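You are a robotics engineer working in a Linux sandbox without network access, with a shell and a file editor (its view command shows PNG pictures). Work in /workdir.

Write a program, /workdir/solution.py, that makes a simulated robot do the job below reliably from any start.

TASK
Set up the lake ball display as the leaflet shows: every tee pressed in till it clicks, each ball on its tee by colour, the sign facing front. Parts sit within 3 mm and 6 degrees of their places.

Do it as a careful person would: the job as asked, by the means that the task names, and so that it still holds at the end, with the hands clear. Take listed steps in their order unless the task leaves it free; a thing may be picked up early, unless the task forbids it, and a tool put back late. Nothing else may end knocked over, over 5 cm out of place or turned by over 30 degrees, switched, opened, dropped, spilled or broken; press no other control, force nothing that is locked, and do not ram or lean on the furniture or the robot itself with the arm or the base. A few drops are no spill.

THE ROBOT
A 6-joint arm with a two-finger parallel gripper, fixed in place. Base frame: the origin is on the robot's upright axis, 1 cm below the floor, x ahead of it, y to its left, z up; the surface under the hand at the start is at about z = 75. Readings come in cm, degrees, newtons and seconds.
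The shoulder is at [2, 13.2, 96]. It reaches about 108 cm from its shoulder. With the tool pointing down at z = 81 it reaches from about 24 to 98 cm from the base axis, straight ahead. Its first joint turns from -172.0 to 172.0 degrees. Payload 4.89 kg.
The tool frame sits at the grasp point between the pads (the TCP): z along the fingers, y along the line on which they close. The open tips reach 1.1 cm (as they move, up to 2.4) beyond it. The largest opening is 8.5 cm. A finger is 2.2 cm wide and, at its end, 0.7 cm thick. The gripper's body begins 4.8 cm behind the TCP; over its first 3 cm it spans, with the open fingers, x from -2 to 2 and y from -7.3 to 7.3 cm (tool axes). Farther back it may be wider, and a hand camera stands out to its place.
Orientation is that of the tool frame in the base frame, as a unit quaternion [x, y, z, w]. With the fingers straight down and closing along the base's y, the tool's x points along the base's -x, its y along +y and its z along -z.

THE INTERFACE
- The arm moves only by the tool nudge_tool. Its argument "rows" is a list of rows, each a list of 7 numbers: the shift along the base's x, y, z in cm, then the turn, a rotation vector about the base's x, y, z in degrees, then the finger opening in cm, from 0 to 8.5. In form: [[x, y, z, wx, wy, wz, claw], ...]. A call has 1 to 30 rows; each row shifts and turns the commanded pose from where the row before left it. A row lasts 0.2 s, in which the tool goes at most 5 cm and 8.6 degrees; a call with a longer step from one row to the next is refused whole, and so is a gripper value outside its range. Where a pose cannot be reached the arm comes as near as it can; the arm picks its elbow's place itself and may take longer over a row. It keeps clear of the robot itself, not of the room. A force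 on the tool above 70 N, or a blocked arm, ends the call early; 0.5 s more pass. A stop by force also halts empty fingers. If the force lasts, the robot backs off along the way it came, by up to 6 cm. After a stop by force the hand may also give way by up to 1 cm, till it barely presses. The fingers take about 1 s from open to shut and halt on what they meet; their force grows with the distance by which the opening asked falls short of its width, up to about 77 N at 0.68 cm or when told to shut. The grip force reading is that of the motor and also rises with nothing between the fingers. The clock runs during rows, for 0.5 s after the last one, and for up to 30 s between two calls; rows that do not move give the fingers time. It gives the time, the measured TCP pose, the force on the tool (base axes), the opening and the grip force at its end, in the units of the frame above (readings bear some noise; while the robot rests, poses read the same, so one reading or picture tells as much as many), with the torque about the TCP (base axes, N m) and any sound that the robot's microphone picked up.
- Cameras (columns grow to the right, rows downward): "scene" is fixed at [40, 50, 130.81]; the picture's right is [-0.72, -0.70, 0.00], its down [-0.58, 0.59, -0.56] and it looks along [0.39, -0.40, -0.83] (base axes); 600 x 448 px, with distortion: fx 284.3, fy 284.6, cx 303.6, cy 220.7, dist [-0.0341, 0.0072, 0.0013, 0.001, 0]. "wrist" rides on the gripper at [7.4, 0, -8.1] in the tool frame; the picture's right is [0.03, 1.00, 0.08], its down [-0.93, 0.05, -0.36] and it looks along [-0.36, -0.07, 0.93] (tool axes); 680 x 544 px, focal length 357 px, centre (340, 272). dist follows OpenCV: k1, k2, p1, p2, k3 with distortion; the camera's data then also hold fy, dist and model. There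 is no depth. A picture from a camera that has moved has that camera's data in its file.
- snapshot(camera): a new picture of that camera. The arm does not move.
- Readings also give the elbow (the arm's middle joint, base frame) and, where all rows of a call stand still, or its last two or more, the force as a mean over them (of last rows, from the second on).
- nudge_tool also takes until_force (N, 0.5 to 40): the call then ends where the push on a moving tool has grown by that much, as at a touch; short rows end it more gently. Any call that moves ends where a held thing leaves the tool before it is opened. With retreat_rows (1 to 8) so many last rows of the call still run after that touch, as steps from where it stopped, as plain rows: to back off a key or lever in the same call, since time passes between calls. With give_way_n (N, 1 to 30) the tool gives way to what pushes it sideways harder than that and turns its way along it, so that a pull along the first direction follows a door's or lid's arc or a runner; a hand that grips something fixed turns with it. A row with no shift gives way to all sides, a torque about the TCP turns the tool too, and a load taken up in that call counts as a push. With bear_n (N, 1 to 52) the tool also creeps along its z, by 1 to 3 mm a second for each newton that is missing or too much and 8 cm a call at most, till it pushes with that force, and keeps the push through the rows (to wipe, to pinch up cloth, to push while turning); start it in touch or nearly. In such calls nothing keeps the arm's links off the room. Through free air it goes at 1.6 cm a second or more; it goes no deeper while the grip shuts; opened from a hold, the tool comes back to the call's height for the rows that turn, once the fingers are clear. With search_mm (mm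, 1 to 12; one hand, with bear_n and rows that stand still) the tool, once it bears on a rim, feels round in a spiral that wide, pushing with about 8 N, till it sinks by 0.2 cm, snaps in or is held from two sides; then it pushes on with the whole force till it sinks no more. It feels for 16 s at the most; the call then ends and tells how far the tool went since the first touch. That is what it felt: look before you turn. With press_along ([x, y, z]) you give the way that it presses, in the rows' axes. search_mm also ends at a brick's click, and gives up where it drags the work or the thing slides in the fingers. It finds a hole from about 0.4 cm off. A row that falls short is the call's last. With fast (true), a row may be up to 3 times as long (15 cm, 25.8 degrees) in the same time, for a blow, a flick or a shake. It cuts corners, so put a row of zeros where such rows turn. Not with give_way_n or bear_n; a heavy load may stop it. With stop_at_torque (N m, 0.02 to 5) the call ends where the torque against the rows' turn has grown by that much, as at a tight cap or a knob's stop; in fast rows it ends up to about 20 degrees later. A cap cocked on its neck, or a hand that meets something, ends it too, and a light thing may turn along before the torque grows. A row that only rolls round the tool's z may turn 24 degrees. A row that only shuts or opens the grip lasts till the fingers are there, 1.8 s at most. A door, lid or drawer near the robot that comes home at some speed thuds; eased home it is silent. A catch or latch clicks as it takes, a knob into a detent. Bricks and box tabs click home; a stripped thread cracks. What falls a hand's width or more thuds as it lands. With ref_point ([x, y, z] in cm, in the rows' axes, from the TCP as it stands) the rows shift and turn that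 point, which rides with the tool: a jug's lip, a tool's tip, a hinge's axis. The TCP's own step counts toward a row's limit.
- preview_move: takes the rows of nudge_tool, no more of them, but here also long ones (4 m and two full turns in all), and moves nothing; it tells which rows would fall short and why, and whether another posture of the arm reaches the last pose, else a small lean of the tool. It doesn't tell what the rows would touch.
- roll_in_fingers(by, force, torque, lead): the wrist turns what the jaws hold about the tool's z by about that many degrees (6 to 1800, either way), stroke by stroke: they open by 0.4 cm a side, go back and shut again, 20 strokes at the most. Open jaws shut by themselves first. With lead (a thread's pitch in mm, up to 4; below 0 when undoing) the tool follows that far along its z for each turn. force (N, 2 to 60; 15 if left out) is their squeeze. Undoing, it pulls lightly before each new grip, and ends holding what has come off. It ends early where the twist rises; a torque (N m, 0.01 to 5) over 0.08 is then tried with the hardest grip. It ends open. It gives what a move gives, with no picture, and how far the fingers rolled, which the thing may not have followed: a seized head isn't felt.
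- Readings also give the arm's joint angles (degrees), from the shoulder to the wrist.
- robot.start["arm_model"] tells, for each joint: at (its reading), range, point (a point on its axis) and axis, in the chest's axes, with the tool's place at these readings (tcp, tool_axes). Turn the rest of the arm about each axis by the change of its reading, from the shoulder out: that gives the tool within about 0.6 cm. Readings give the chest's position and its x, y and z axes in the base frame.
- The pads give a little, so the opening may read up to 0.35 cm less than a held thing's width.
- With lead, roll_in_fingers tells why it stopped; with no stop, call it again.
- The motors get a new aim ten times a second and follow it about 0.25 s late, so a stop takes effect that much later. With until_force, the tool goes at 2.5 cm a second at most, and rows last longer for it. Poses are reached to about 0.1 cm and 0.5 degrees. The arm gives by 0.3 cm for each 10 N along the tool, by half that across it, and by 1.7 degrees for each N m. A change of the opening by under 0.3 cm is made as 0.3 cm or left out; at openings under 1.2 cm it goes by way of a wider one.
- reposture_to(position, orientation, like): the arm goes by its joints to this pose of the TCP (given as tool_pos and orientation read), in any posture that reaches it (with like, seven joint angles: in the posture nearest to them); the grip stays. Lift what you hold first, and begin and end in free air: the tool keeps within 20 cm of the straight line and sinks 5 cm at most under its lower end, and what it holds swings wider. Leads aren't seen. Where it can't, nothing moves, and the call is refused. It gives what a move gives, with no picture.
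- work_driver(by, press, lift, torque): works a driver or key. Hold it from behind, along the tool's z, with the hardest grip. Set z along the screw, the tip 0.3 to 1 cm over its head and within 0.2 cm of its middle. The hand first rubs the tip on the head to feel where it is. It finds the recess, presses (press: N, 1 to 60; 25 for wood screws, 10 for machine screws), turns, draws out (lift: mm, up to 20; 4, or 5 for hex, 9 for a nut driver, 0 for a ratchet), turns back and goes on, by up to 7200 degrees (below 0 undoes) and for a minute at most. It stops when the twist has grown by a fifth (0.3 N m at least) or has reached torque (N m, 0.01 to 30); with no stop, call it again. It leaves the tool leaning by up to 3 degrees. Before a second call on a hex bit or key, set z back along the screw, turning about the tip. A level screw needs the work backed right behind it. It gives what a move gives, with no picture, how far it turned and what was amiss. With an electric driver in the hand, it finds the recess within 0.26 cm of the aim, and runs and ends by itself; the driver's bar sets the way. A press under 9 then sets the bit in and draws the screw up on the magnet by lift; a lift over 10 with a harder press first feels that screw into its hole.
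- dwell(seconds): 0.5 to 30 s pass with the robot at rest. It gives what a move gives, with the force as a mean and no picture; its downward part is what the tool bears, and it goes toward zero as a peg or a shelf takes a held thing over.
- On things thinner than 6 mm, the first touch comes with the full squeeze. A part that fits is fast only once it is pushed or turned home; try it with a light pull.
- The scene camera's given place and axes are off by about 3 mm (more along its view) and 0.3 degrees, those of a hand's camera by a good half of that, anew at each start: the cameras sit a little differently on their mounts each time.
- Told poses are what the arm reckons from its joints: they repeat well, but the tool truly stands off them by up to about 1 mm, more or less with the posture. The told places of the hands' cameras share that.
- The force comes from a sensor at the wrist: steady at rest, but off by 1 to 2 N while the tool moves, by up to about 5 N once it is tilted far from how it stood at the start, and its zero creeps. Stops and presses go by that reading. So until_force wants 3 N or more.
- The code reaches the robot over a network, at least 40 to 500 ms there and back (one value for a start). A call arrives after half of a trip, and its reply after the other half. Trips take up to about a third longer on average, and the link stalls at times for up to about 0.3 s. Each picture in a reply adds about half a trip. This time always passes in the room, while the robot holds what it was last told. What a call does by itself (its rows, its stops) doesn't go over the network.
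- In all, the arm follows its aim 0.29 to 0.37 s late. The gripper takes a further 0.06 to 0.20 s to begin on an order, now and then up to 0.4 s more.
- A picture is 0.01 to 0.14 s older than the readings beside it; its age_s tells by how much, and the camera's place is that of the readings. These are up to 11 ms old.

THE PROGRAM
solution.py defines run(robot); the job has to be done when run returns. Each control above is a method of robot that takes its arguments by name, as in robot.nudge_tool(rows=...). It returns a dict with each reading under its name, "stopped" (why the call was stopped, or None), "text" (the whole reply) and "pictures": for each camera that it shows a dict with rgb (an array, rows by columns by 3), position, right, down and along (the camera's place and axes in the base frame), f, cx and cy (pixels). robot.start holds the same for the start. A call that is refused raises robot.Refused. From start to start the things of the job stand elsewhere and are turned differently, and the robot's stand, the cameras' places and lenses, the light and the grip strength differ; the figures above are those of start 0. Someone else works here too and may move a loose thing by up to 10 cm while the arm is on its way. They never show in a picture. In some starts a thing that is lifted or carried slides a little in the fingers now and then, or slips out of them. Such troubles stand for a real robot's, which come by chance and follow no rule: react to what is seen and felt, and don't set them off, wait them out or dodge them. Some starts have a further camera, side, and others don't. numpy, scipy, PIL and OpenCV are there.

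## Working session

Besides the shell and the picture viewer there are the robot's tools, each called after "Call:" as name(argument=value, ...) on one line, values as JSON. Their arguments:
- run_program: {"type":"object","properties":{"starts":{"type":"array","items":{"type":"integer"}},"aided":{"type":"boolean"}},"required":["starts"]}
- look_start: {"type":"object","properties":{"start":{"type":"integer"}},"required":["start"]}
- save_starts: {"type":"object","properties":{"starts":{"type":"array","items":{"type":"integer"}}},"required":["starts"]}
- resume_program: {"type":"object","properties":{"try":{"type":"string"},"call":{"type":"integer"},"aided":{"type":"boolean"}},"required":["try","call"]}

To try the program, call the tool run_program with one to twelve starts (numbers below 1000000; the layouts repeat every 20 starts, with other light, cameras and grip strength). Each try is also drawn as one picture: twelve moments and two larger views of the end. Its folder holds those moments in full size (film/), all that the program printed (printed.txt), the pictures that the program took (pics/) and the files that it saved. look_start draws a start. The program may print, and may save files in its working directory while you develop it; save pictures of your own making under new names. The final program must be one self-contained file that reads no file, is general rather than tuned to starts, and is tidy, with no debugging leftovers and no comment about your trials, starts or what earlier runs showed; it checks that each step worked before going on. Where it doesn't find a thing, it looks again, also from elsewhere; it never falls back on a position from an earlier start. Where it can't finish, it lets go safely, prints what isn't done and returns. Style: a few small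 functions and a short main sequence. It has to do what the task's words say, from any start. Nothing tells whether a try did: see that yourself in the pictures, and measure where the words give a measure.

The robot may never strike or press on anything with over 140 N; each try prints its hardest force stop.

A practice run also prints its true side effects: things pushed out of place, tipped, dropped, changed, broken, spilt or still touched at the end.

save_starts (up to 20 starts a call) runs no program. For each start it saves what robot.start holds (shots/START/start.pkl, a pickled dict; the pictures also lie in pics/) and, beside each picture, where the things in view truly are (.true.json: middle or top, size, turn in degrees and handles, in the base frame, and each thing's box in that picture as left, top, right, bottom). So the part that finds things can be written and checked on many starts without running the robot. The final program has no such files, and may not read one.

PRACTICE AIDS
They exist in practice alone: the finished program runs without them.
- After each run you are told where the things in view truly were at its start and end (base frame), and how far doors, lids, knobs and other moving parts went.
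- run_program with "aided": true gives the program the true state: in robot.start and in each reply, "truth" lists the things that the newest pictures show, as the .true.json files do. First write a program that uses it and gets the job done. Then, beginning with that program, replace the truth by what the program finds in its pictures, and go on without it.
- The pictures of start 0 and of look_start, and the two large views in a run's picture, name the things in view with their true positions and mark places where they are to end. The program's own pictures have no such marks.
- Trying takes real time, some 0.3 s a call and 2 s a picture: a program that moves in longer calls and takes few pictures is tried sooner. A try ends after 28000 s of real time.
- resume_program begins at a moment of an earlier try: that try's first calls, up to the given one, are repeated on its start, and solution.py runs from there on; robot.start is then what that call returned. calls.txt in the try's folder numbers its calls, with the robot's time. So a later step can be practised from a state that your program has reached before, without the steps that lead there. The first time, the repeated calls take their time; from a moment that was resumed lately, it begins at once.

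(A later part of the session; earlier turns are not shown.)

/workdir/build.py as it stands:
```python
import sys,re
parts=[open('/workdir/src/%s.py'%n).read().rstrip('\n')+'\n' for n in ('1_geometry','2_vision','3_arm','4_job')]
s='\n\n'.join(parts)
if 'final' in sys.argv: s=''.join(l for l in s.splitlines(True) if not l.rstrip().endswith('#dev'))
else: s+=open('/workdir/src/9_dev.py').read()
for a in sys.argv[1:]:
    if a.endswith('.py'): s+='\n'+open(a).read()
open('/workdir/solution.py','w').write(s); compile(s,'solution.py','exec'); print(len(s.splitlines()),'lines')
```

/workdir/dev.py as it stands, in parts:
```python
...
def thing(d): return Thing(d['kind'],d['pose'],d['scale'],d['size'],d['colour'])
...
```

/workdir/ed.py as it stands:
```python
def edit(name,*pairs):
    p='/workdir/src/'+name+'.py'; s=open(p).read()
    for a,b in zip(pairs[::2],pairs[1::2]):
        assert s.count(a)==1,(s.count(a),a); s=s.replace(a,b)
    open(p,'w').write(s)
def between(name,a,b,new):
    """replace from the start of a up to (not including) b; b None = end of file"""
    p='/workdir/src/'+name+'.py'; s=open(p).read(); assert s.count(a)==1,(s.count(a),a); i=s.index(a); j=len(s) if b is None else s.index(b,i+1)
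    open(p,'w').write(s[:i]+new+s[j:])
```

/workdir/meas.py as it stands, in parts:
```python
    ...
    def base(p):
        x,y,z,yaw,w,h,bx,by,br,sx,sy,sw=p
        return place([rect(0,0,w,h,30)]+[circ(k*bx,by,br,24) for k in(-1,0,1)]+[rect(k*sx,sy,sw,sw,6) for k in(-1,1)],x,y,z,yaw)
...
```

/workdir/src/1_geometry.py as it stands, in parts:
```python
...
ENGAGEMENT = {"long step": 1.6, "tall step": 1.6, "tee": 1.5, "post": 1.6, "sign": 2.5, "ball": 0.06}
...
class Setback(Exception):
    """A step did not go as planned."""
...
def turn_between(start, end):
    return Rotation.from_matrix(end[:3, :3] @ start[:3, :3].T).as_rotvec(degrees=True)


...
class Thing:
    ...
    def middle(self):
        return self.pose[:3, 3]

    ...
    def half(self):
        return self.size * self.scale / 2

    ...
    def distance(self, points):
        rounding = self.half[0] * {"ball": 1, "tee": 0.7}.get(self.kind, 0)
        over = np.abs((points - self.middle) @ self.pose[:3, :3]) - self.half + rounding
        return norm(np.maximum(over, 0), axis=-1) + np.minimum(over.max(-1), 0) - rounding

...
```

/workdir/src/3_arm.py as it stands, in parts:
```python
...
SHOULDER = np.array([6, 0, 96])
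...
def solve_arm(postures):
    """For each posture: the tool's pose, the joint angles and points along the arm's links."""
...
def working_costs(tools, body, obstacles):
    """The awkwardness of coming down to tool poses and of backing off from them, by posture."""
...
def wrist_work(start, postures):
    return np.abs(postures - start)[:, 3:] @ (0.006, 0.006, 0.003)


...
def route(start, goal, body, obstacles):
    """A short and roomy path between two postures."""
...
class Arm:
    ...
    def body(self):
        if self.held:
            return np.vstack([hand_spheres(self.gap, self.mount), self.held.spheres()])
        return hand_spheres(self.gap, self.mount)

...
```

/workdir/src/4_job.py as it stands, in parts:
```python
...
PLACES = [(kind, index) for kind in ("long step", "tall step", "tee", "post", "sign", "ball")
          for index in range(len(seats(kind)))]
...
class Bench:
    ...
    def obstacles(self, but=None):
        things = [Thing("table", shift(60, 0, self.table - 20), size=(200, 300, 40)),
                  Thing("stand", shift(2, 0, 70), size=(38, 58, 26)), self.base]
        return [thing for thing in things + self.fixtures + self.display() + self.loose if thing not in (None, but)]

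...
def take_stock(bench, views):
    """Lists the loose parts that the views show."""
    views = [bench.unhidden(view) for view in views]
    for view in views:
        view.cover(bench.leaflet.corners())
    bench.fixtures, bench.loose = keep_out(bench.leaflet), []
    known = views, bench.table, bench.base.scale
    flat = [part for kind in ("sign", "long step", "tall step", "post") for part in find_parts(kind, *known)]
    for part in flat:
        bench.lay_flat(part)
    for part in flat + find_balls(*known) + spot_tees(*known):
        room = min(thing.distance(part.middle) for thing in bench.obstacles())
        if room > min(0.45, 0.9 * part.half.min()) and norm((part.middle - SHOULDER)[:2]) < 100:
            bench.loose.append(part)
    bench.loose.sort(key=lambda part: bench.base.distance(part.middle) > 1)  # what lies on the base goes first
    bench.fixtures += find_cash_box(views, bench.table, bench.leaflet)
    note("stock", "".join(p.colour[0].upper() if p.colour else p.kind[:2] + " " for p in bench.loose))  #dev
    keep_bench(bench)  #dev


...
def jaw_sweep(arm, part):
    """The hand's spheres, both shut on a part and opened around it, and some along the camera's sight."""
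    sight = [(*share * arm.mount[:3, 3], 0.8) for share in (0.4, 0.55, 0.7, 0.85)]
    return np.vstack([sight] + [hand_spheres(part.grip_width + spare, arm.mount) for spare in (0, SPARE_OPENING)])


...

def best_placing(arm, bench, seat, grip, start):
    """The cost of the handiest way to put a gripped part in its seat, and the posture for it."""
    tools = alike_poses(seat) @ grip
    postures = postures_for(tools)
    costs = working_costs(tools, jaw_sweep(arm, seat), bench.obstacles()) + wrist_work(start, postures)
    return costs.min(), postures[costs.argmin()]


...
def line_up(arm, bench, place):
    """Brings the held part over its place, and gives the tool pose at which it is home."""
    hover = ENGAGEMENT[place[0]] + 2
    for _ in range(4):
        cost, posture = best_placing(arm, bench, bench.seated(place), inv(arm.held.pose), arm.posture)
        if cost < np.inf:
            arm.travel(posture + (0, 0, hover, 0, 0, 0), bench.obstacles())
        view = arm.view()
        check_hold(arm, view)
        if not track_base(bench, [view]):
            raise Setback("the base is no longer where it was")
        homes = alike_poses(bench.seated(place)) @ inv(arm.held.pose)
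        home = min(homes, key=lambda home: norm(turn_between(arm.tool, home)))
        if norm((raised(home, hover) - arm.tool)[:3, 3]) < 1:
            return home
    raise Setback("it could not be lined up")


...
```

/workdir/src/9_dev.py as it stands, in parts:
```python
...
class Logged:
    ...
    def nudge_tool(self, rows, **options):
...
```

Call:
run_program(starts=[2,7,10,15], aided=true)

```text
start 2: the program ran to its end; ended at 1123 s after 494 calls; force stops 0; side effects: none; picture: runs/024_start2/film.png
truly, at the start (base frame, cm): display base middle [51.9, 20.5, 76.9], turned -89.0 degrees; long step middle [32.3, 13.7, 76.1], turned -84.0 degrees; tall step middle [52.9, 0.3, 77.2], turned 177.0 degrees; sample ball middle [43.6, 56.3, 77.9], turned -80.0 degrees; sample ball middle [51.3, 51.0, 77.9], turned -55.0 degrees; sample ball middle [46.0, 43.3, 77.9], turned -30.0 degrees; sample ball middle [44.8, 49.8, 77.9], turned -5.0 degrees; sample ball middle [52.5, 44.5, 77.9], turned 20.0 degrees; sample ball middle [50.1, 57.5, 77.9], turned 45.0 degrees; sign post middle [62.7, -12.0, 75.8], turned -72.0 degrees; sign post middle [56.7, -6.8, 75.8], turned -63.0 degrees; price sign middle [39.8, -9.7, 76.5], turned 66.0 degrees; castle tee middle [31.3, 51.7, 77.4], turned -121.0 degrees; castle tee middle [31.2, 47.5, 77.4], turned -86.0 degrees; castle tee middle [31.2, 43.3, 77.4], turned -62.0 degrees; castle tee middle [35.7, 51.6, 77.4], turned -54.0 degrees
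truly, at the end (base frame, cm): display base middle [52.0, 20.4, 76.9], turned -89.0 degrees; long step middle [50.2, 20.4, 78.5], turned -89.0 degrees; tall step middle [56.0, 20.5, 79.6], turned -88.0 degrees; sample ball middle [44.7, 12.2, 82.0], turned -92.0 degrees; sample ball middle [44.5, 20.2, 82.0], turned -82.0 degrees; sample ball middle [44.3, 28.2, 82.0], turned -105.0 degrees; sample ball middle [50.1, 24.4, 84.2], turned -79.0 degrees; sample ball middle [50.3, 16.4, 84.2], turned -11.0 degrees; sample ball middle [56.0, 20.5, 86.4], turned -89.0 degrees; sign post middle [60.4, 29.1, 83.4], turned 92.0 degrees; sign post middle [60.8, 12.1, 83.4], turned -89.0 degrees; price sign middle [60.6, 20.5, 91.5], turned -89.0 degrees; castle tee middle [56.0, 20.5, 82.2], turned -162.0 degrees; castle tee middle [50.3, 16.4, 80.0], turned -106.0 degrees; castle tee middle [50.1, 24.4, 80.0], turned -83.0 degrees; castle tee middle [44.5, 20.2, 77.8], turned 51.0 degrees
The display is set up.

start 7: the program ran to its end; ended at 864 s after 379 calls; force stops 0; side effects: none; picture: runs/024_start7/film.png
truly, at the start (base frame, cm): display base middle [52.1, 19.0, 76.6], turned 99.0 degrees; long step middle [57.2, -6.1, 75.8], turned -13.0 degrees; tall step middle [31.3, 15.3, 76.9], turned 131.0 degrees; sample ball middle [42.8, 50.0, 77.5], turned -50.0 degrees; sample ball middle [51.8, 49.0, 77.5], turned -25.0 degrees; sample ball middle [51.2, 39.9, 77.5], turned 0.0 degrees; sample ball middle [47.0, 45.0, 77.5], turned 25.0 degrees; sample ball middle [56.0, 43.9, 77.5], turned 50.0 degrees; sample ball middle [47.5, 54.0, 77.5], turned 75.0 degrees; sign post middle [63.9, -16.1, 75.6], turned -53.0 degrees; sign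 post middle [48.3, -21.6, 75.6], turned -38.0 degrees; price sign middle [35.4, -3.8, 76.4], turned 99.0 degrees; castle tee middle [24.1, 49.5, 77.1], turned -54.0 degrees; castle tee middle [26.5, 46.4, 77.1], turned -53.0 degrees; castle tee middle [28.8, 43.3, 77.1], turned -112.0 degrees; castle tee middle [27.4, 51.9, 77.1], turned -53.0 degrees
truly, at the end (base frame, cm): display base middle [52.2, 19.0, 76.6], turned 99.0 degrees; long step middle [53.8, 19.3, 78.1], turned 100.0 degrees; tall step middle [48.5, 18.4, 79.1], turned 99.0 degrees; sample ball middle [42.8, 50.0, 77.5], turned -50.0 degrees; sample ball middle [51.8, 49.0, 77.5], turned -25.0 degrees; sample ball middle [47.0, 45.0, 77.5], turned 25.0 degrees; sample ball middle [56.0, 43.9, 77.5], turned 50.0 degrees; sample ball middle [47.5, 54.0, 77.5], turned 75.0 degrees; sign post middle [48.3, -21.6, 75.6], turned -38.0 degrees; price sign middle [35.4, -3.8, 76.4], turned 99.0 degrees; castle tee middle [53.2, 22.9, 79.5], turned -90.0 degrees; castle tee middle [27.0, 50.4, 77.3], turned 118.0 degrees; castle tee middle [27.4, 51.9, 77.1], turned -53.0 degrees; tee block middle [28.1, 47.6, 75.8], turned -53.0 degrees; ball board middle [49.4, 47.0, 75.4], turned -50.0 degrees
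Not done: tee 5 is not in place; tee 6 is not in place; post 1 is not in place; post 2 is not in place; sign 1 is not in place; ball 1 is not in place; ball 2 is not in place; ball 3 is not in place; ball 4 is not in place; ball 5 is not in place; ball 6 is not in place; stopped because it is not to be seen

start 10: the program ran to its end; ended at 671 s after 329 calls; force stops 0; side effects: stall tee3 on the floor; picture: runs/024_start10/film.png
truly, at the start (base frame, cm): display base middle [52.6, 14.9, 76.9], turned -109.0 degrees; long step middle [53.7, -11.3, 76.0], turned -84.0 degrees; tall step middle [28.7, 13.0, 77.1], turned 106.0 degrees; sample ball middle [45.5, 49.7, 77.7], turned -90.0 degrees; sample ball middle [52.1, 43.3, 77.7], turned -65.0 degrees; sample ball middle [45.6, 36.8, 77.7], turned -39.0 degrees; sample ball middle [45.6, 43.3, 77.7], turned -15.0 degrees; sample ball middle [52.1, 36.9, 77.7], turned 11.0 degrees; sample ball middle [52.0, 49.8, 77.7], turned 35.0 degrees; sign post middle [62.0, -22.6, 75.8], turned -87.0 degrees; sign post middle [62.5, -28.1, 75.8], turned -84.0 degrees; price sign middle [35.7, -13.2, 76.4], turned -82.0 degrees; castle tee middle [28.0, 45.5, 77.3], turned 18.0 degrees; castle tee middle [26.5, 41.8, 77.3], turned -165.0 degrees; castle tee middle [25.1, 38.0, 77.3], turned 148.0 degrees; castle tee middle [34.3, 40.0, 75.6], turned -150.0 degrees
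truly, at the end (base frame, cm): display base middle [52.6, 14.9, 76.9], turned -109.0 degrees; long step middle [51.0, 15.5, 78.3], turned -109.0 degrees; tall step middle [56.2, 13.8, 79.4], turned 71.0 degrees; sample ball middle [45.5, 49.7, 77.7], turned -90.0 degrees; sample ball middle [52.1, 43.3, 77.7], turned -65.0 degrees; sample ball middle [45.6, 36.8, 77.7], turned -39.0 degrees; sample ball middle [45.6, 43.3, 77.7], turned -15.0 degrees; sample ball middle [52.1, 36.9, 77.7], turned 11.0 degrees; sample ball middle [52.0, 49.8, 77.7], turned 35.0 degrees; sign post middle [62.0, -22.6, 75.8], turned -87.0 degrees; sign post middle [62.5, -28.1, 75.8], turned -84.0 degrees; price sign middle [35.7, -13.2, 76.4], turned -82.0 degrees; castle tee middle [49.7, 11.9, 79.8], turned -32.0 degrees; castle tee middle [52.2, 19.1, 79.8], turned 146.0 degrees; castle tee middle [45.8, 17.2, 77.7], turned 104.0 degrees; castle tee middle [56.2, 13.8, 81.9], turned 148.0 degrees
Not done: tee 6 is not in place; post 1 is not in place; post 2 is not in place; sign 1 is not in place; ball 1 is not in place; ball 2 is not in place; ball 3 is not in place; ball 4 is not in place; ball 5 is not in place; ball 6 is not in place; stopped because the arm fell short

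start 15: the program ran to its end; ended at 810 s after 375 calls; force stops 0; side effects: stall tee3 on the floor; picture: runs/024_start15/film.png
truly, at the start (base frame, cm): display base middle [65.3, 21.1, 74.9], turned -71.0 degrees; long step middle [65.9, -9.2, 74.1], turned 155.0 degrees; tall step middle [57.4, 0.6, 75.1], turned 2.0 degrees; sample ball middle [68.5, 56.6, 75.7], turned -112.0 degrees; sample ball middle [72.1, 48.0, 75.7], turned -88.0 degrees; sample ball middle [63.5, 44.6, 75.7], turned -64.0 degrees; sample ball middle [66.0, 50.6, 75.7], turned -38.0 degrees; sample ball middle [69.6, 42.0, 75.7], turned -13.0 degrees; sample ball middle [74.6, 54.0, 75.7], turned 13.0 degrees; sign post middle [57.3, -17.7, 73.8], turned -95.0 degrees; sign post middle [64.1, -23.1, 73.8], turned -108.0 degrees; price sign middle [41.9, -6.5, 74.6], turned 39.0 degrees; castle tee middle [49.3, 55.4, 75.4], turned 44.0 degrees; castle tee middle [46.6, 52.5, 75.4], turned -132.0 degrees; castle tee middle [44.0, 49.6, 75.4], turned 152.0 degrees; castle tee middle [52.3, 52.6, 75.4], turned 31.0 degrees
truly, at the end (base frame, cm): display base middle [65.4, 21.1, 74.9], turned -71.0 degrees; long step middle [63.7, 20.5, 76.3], turned 109.0 degrees; tall step middle [68.9, 22.3, 77.4], turned 109.0 degrees; sample ball middle [68.5, 56.6, 75.7], turned -112.0 degrees; sample ball middle [72.1, 48.0, 75.7], turned -88.0 degrees; sample ball middle [63.5, 44.6, 75.7], turned -64.0 degrees; sample ball middle [66.0, 50.6, 75.7], turned -38.0 degrees; sample ball middle [69.6, 42.0, 75.7], turned -13.0 degrees; sample ball middle [74.6, 54.0, 75.7], turned 13.0 degrees; castle tee middle [17.0, 104.8, -0.3], turned -120.0 degrees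; castle tee middle [68.9, 22.3, 79.9], turned 5.0 degrees; castle tee middle [62.5, 24.1, 77.8], turned -18.0 degrees; tee block middle [48.2, 51.1, 74.0], turned -132.0 degrees; ball board middle [69.1, 49.3, 73.6], turned -113.0 degrees
Not done: tee 6 is not in place; post 1 is not in place; post 2 is not in place; sign 1 is not in place; ball 1 is not in place; ball 2 is not in place; ball 3 is not in place; ball 4 is not in place; ball 5 is not in place; ball 6 is not in place; stopped because it is not to be seen
```

```bash
cd /workdir && python rep.py 024 | cut -c1-200; grep -n "SETBACK" runs/024_start10/log.txt | tail -9; grep "out of reach" runs/024_start10/moves.txt | cut -c1-420 | head -4
```

```text
024_start10 grip 19 lo1 ta0 ta0 ta2 te1/39 te0 te1/47 te1/38 te0 te1/37 te1/41 [329] cpu 72.54
     [41] SETBACK fit ('tall step', 0) put back on purpose
     [71] SETBACK fit ('tall step', 0) it could not be lined up
     [142] SETBACK fit ('tee', 1) dropped on purpose
     [143] !! heard: thud
     [212] SETBACK fit ('tee', 3) put back on purpose
     [283] examined tee 0  []
     [283] SETBACK fit ('tee', 5) it is not to be seen
     [304] examined tee 0  []
     [304] SETBACK fit ('tee', 5) it is not to be seen
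     [324] examined tee 0  []
     [324] SETBACK fit ('tee', 5) it is not to be seen
     [325] !! out of reach, approached as far as the arm can: row 3 (row 3: the arm would meet the robot's body; short by 2.8 cm and 0.0 degrees)
     [325] SETBACK fit ('tee', 5) the arm fell short
     [326] !! out of reach, approached as far as the arm can: row 1 (row 1: the arm would meet the robot's body; short by 3.3 cm and 0.0 degrees)
024_start15 grip 27 lo1 ta0 ta1 te1/23 te0 te1/25 te1/37 te0 te1/25 te1/24 [375] cpu 107.24
     [41] SETBACK fit ('tall step', 0) put back on purpose
     [107] SETBACK fit ('tee', 1) dropped on purpose
     [108] !! heard: thud
     [175] SETBACK fit ('tee', 3) put back on purpose
     [243] examined tee 0  []
     [243] SETBACK fit ('tee', 5) it is not to be seen
     [259] SETBACK fit ('tee', 5) it is not to be seen
     [279] examined tee 0  []
     [279] SETBACK fit ('tee', 5) it is not to be seen
     [299] examined tee 0  []
     [303] examined tee 0  []
     [303] SETBACK fit ('tee', 5) it is not to be seen
     [319] SETBACK fit ('tee', 5) it is not to be seen
     [339] examined tee 0  []
024_start2 grip 32 lo1 ta0 ta1 te1/26 te0 te1/28 te1/39 te0 te1/26 te1/28 te1/29 po0 po1 po1 si0 si1c ba1 ba1 ba1 ba1 ba0 ba1 ba1 [494] cpu 79.67
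     [41] SETBACK fit ('tall step', 0) put back on purpose
     [107] SETBACK fit ('tee', 1) dropped on purpose
     [175] SETBACK fit ('tee', 3) put back on purpose
     [271] SETBACK fit ('post', 0) dropped on purpose
     [336] SETBACK fit ('sign', 0) put back on purpose
     [446] SETBACK fit ('ball', 4) dropped on purpose
024_start7 grip 71 lo1 ta0 ta1 te4/48 te0 te1/50 te1/46 te0 te1/38 [379] cpu 137.99
     [42] SETBACK fit ('tall step', 0) put back on purpose
     [119] SETBACK fit ('tee', 1) dropped on purpose
     [190] SETBACK fit ('tee', 3) put back on purpose
     [239] examined tee 0  []
     [239] SETBACK fit ('tee', 4) it is not to be seen
     [259] examined tee 0  []
     [259] SETBACK fit ('tee', 4) it is not to be seen
     [279] examined tee 0  []
     [279] SETBACK fit ('tee', 4) it is not to be seen
     [299] examined tee 0  []
     [299] SETBACK fit ('tee', 4) it is not to be seen
     [319] examined tee 0  []
     [319] SETBACK fit ('tee', 4) it is not to be seen
     [339] examined tee 0  []
77:[212] SETBACK fit ('tee', 3) put back on purpose
99:[283] SETBACK fit ('tee', 5) it is not to be seen
104:[304] SETBACK fit ('tee', 5) it is not to be seen
109:[324] SETBACK fit ('tee', 5) it is not to be seen
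111:[325] SETBACK fit ('tee', 5) the arm fell short
113:[326] SETBACK fit ('tee', 5) the arm fell short
115:[327] SETBACK fit ('tee', 5) the arm fell short
117:[328] SETBACK fit ('tee', 5) the arm fell short
119:[329] SETBACK fit ('tee', 5) the arm fell short
325 t 667.1 n 24 [41.28 -2.63 32.05] claw 8.5  -> [-7.73, 39.64, 95.98] F [-0.6, -0.3, 0.0] M [0.01, -0.07, -0.03] gap 8.51 0.0 out of reach, approached as far as the arm can: row 3 (row 3: the arm would meet the robot's body; short by 2.8 cm and 0.0 degrees)
326 t 668.1 n 18 [27.64  3.16 24.02] claw 8.5  -> [-7.72, 39.78, 96.29] F [-0.8, 0.7, -0.3] M [-0.13, -0.1, -0.03] gap 8.51 0.1 out of reach, approached as far as the arm can: row 1 (row 1: the arm would meet the robot's body; short by 3.3 cm and 0.0 degrees)
327 t 669.2 n 23 [46.09 -8.52 23.71] claw 8.5  -> [-7.81, 39.87, 96.59] F [-0.9, -0.1, 0.1] M [-0.02, -0.11, -0.03] gap 8.51 0.0 out of reach, approached as far as the arm can: row 1 (row 1: the arm would meet the robot's body; short by 3.5 cm and 0.0 degrees)
328 t 670.3 n 20 [37.66 -1.71 23.41] claw 8.5  -> [-7.81, 40.01, 97.04] F [-0.9, -0.5, 0.4] M [0.03, -0.11, -0.01] gap 8.51 0.0 out of reach, approached as far as the arm can: row 1 (row 1: the arm would meet the robot's body; short by 3.1 cm and 0.0 degrees)
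```

```bash
cd /workdir && sed -n 14,34p runs/024_start10/log.txt | cut -c1-200; python dev.py 024_start10 60 64 66 70; cp v/a.png v/b.png; python dev.py 024_start7 237 239; python - <<'E'
import cv2,numpy as np
a=cv2.imread('/workdir/v/a.png');b=cv2.imread('/workdir/v/b.png'); cv2.imwrite('/workdir/v/a.png',cv2.resize(np.vstack([b,a]),None,fx=.8,fy=.8,interpolation=cv2.INTER_AREA))
E
```

```text
[57] track 1.0 [-0.03 -0.07 -0.03] 0.03 723
[61] track 1.0 [0.02 0.04 0.02] 0.02 484
[61] stock si ta po po po WYYWWOte te te te te te te 
[61] grip tall step 5.85 [0.51 0.   2.48] [-0.5   0.   -0.87] [ 28.51  13.55  79.62   6.48 119.35 103.05]
[64] relook 0.89 [-0.02  0.11  0.  ] 0.28
[66] gap 4.96 4.94 [0.2, -0.3, -0.2] 20.6
[68] in hand 0.81 [-0.14  0.02  0.17] [ 0.21 -0.2   0.19] 0.22
[68] track 0.81 [-0.2   0.03  0.01] 0.05 76
[69] in hand 0.79 [0.01 0.02 0.11] [ 0.11 -0.71  0.2 ] 0.15
[69] track 0.84 [-0.21  0.03  0.01] -0.01 77
[70] in hand 0.81 [-0.13  0.02  0.17] [ 0.17 -0.19  0.18] 0.21
[70] track 0.82 [-0.21  0.02  0.01] -0.02 76
[71] in hand 0.77 [0.03 0.02 0.08] [ 0.13 -0.78  0.2 ] 0.14
[71] track 0.81 [-0.2   0.03  0.01] -0.01 77
[71] SETBACK fit ('tall step', 0) it could not be lined up
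[88] track 1.0 [-0.   -0.04 -0.  ] -0.02 628
[92] track 1.0 [0.01 0.04 0.01] 0.01 485
[92] stock si ta po po WYYWWOte te te te te te te 
[92] grip tall step 5.97 [0.51 0.   2.88] [-0.5   0.   -0.87] [ 28.5   13.55  80.02   6.53 119.35 103.14]
[95] relook 0.91 [-0.04  0.09  0.  ] 0.17
[97] gap 4.96 4.94 [-0.3, -0.1, -0.2] 21.3
```

View /workdir/v/a.png

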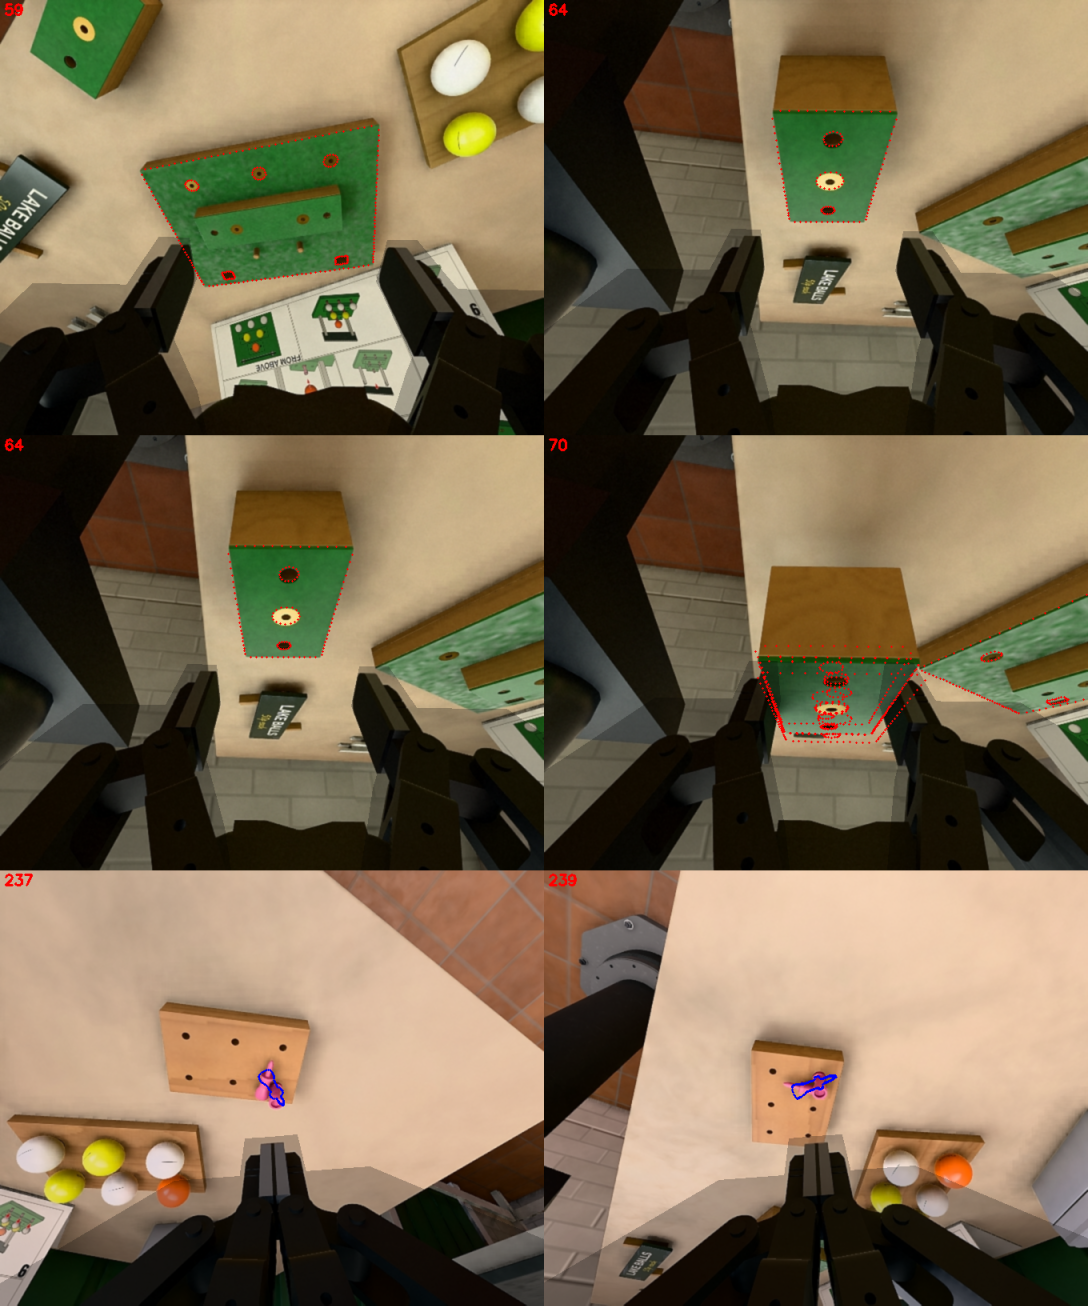

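```bash
cd /workdir && grep -H "SETBACK" runs/0{08,09,10,11,12,13,14,15,16,17,18,19,23}_*/log.txt 2>/dev/null | grep -E "slipped|no longer|missed|met some" | cut -c6-150; grep -l "left the tool" runs/0{01,02,03,04,05,06,07,08,09,10,11,12}_*/*.txt 2>/dev/null
```

```text
017_start13/log.txt:[202] SETBACK fit ('tee', 5) it is no longer where it was
018_start220/log.txt:[26] SETBACK fit ('long step', 0) it slipped out of the fingers
018_start220/log.txt:[63] SETBACK fit ('tall step', 0) it slipped out of the fingers
018_start220/log.txt:[289] SETBACK fit ('post', 1) it is no longer where it was
018_start223/log.txt:[184] SETBACK fit ('post', 0) the fingers met something
019_start305/log.txt:[216] SETBACK fit ('post', 1) the grip missed it
019_start305/log.txt:[279] SETBACK fit ('sign', 0) it slipped out of the fingers
023_start419/log.txt:[221] SETBACK fit ('post', 0) it is no longer where it was
023_start425/log.txt:[238] SETBACK fit ('sign', 0) it slipped out of the fingers
runs/011_start111/moves.txt
runs/011_start111/printed.txt
runs/011_start13/moves.txt
runs/011_start13/printed.txt
```

```bash
cd /workdir && grep -h -B2 "left the tool" runs/011_start111/moves.txt runs/011_start13/moves.txt runs/018_start220/moves.txt runs/019_start305/moves.txt runs/023_start425/moves.txt | cut -c1-250 | grep -v until_force; sed -n '/^\[20[0-9]\]/p;/^\[21[0-6]\]/p' runs/019_start305/log.txt | cut -c1-160; sed -n '/^\[23[0-9]\]/p' runs/019_start305/log.txt | cut -c1-160
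```

```text
261 t 535.7 n 2 [0. 0. 0.] claw 4.67  -> [51.74, -23.68, 77.12] F [-0.3, -0.4, 0.2] M [0.04, -0.05, 0.01] gap 5.47 19.3
262 t 537.7 n 6 [0. 0. 5.] claw 4.67  -> [51.73, -23.68, 82.12] F [-0.4, 0.0, -0.9] M [0.03, -0.07, -0.01] gap 5.47 19.6
263 t 540.1 n 30 [ 6.21 11.07 21.45] claw 4.67  -> [51.71, -23.65, 99.64] F [-0.4, -0.5, -0.5] M [0.12, -0.08, 0.0] gap 4.61 0.0 stopped in row 5: the held thing left the tool; the commanded pose is now the measured one
--
26 t 61.1 n 2 [0. 0. 0.] claw 4.14  -> [76.34, -30.01, 75.55] F [0.2, -0.2, 0.1] M [0.04, 0.06, -0.01] gap 4.95 45.6
27 t 62.9 n 6 [0. 0. 5.] claw 4.14  -> [76.29, -29.95, 80.59] F [0.0, -0.2, -0.4] M [0.03, 0.02, -0.02] gap 4.08 0.0 stopped in row 6: the held thing left the tool; the commanded pose is now the measured one
--
25 t 62.0 n 2 [0. 0. 0.] claw 4.12  -> [76.88, -13.72, 77.62] F [-0.6, -0.1, 0.3] M [0.05, -0.09, 0.02] gap 4.93 45.7
26 t 63.9 n 6 [0. 0. 5.] claw 4.12  -> [76.88, -13.76, 82.64] F [0.1, 0.1, -0.5] M [-0.03, 0.02, -0.02] gap 3.89 0.0 stopped in row 6: the held thing left the tool; the commanded pose is now the measured one
--
61 t 148.3 n 2 [0. 0. 0.] claw 4.12  -> [64.65, -4.42, 79.81] F [0.2, 0.4, 0.5] M [-0.08, 0.05, -0.01] gap 4.93 46.4
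62 t 150.3 n 6 [0. 0. 5.] claw 4.12  -> [64.64, -4.4, 84.77] F [-0.5, 0.6, -1.2] M [-0.09, -0.06, -0.01] gap 4.93 46.5
63 t 152.0 n 14 [ 8.48 18.62  0.8 ] claw 4.12  -> [66.88, 0.51, 87.54] F [0.0, 0.7, -0.3] M [-0.09, -0.02, -0.01] gap 4.15 0.0 stopped in row 5: the held thing left the tool; the commanded pose is now the measured one
--
277 t 543.6 n 2 [0. 0. 0.] claw 4.46  -> [35.86, -7.93, 77.32] F [-1.6, -0.4, 4.0] M [0.27, -0.1, 0.06] gap 5.28 67.2
278 t 545.5 n 6 [0. 0. 5.] claw 4.46  -> [35.8, -7.88, 82.27] F [-0.2, 0.0, -0.9] M [0.0, -0.02, -0.01] gap 5.28 66.6
279 t 547.3 n 30 [24.28 17.89 14.27] claw 4.46  -> [50.23, -11.65, 90.18] F [-0.4, -0.2, -0.5] M [0.03, -0.05, -0.02] gap 4.49 0.1 stopped in row 5: the held thing left the tool; the commanded pose is now the measured one
--
237 t 470.0 n 2 [0. 0. 0.] claw 4.46  -> [35.8, -7.9, 77.32] F [1.1, 0.3, 1.2] M [-0.12, 0.17, 0.08] gap 5.27 41.3
238 t 471.9 n 6 [0. 0. 5.] claw 4.46  -> [35.82, -7.92, 82.29] F [0.0, 0.1, 0.3] M [-0.05, 0.03, 0.0] gap 4.47 0.1 stopped in row 6: the held thing left the tool; the commanded pose is now the measured one
[202] touch [-0.2  -0.1   0.21] [0.7, -0.1, 0.9]
[205] check ('post', 0) [(0.8, array([-0.25, -0.11, -0.02]))]
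[209] lying 0.99 0.99 [ 0.   -0.   -0.02] [ 0.03  0.11 -0.03]
[209] examined post 1 [ 58.27 -22.75  75.35] [0.0]
[209] grip post 4.14 [0.   1.95 3.95] [-0.   -0.71 -0.71] [ 54.4  -23.51  77.3  -18.68  48.28 -63.07]
[212] relook 0.92 [-0.06 -0.03  0.  ] 0.08
[214] gap 0.72 1.5 [1.1, 0.5, 0.7] 0.0
[216] SETBACK fit ('post', 1) the grip missed it
[233] track 1.0 [-0.01  0.03 -0.01] 0.0 301
[233] stock si po WYYWWO
[237] lying 0.92 0.92 [ 0.   -0.01 -0.05] [-0.17  0.07 -0.05]
[237] examined post 1 [ 54.16 -28.    75.35] [0.0]
[237] grip post 3.67 [0.   2.17 3.67] [-0.   -0.87 -0.5 ] [ 50.51 -28.42  77.51 -12.77  62.62 116.23]
```

```bash
cd /workdir && cat > e.py <<'E'
from ed import *
edit('4_job','''def best_placing(arm, bench, seat, grip, start):''','''def best_placing(arm, bench, seat, grip, start, margin=0.0):''',
'''    costs = working_costs(tools, jaw_sweep(arm, seat), bench.obstacles()) + wrist_work(start, postures)
''','''    body = jaw_sweep(arm, seat) + (0, 0, 0, margin)
    costs = working_costs(tools, body, bench.obstacles()) + wrist_work(start, postures)
''','''inv(arm.held.pose), arm.posture)''','''inv(arm.held.pose), arm.posture, -0.2)''',
'''        room = min(thing.distance(part.middle) for thing in bench.obstacles())
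        if room > min(0.45, 0.9 * part.half.min()) and norm((part.middle - SHOULDER)[:2]) < 100:
''','''        room = min(thing.distance(part.middle) for thing in bench.obstacles())
        within_reach = part.middle[0] > 18 and norm((part.middle - SHOULDER)[:2]) < 100
        if within_reach and room > min(0.45, 0.9 * part.half.min()):
''')
E
python e.py; cat > inject.py <<'E'
_pick, COUNT = pick, {}
PLACES[:] = [p for p in PLACES if p[0] not in ("tee", "ball")]
def pick(arm, bench, seat, attempt):
    _pick(arm, bench, seat, attempt)
    COUNT[seat.kind] = n = COUNT.get(seat.kind, 0) + 1
    rng = np.random.default_rng(int(bench.base.middle[0] * 1000) + n)
    if (seat.kind, n) in (("long step", 1), ("tall step", 1), ("sign", 1)):
        posture = best_placing(arm, bench, seat, inv(arm.held.pose), arm.posture, -0.2)[1]
        path = solve_arm(route(arm.posture, posture + (0, 0, ENGAGEMENT[seat.kind] + 2, 0, 0, 0), arm.body(), bench.obstacles()))[0]
        k = rng.integers(0, 4)
        rows = [[*np.append((b - a)[:3, 3], turn_between(a, b)).round(2).tolist(), float(arm.claw + 2.5 * (i >= k))] for i, (a, b) in enumerate(zip(path, path[1:k + 5]))]
        arm.reading = arm.robot.nudge_tool(rows=rows)
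        arm.held, arm.claw = None, 8
        raise Setback("dropped on purpose %d" % k)
E
python build.py inject.py
```

```text
1610 lines
```

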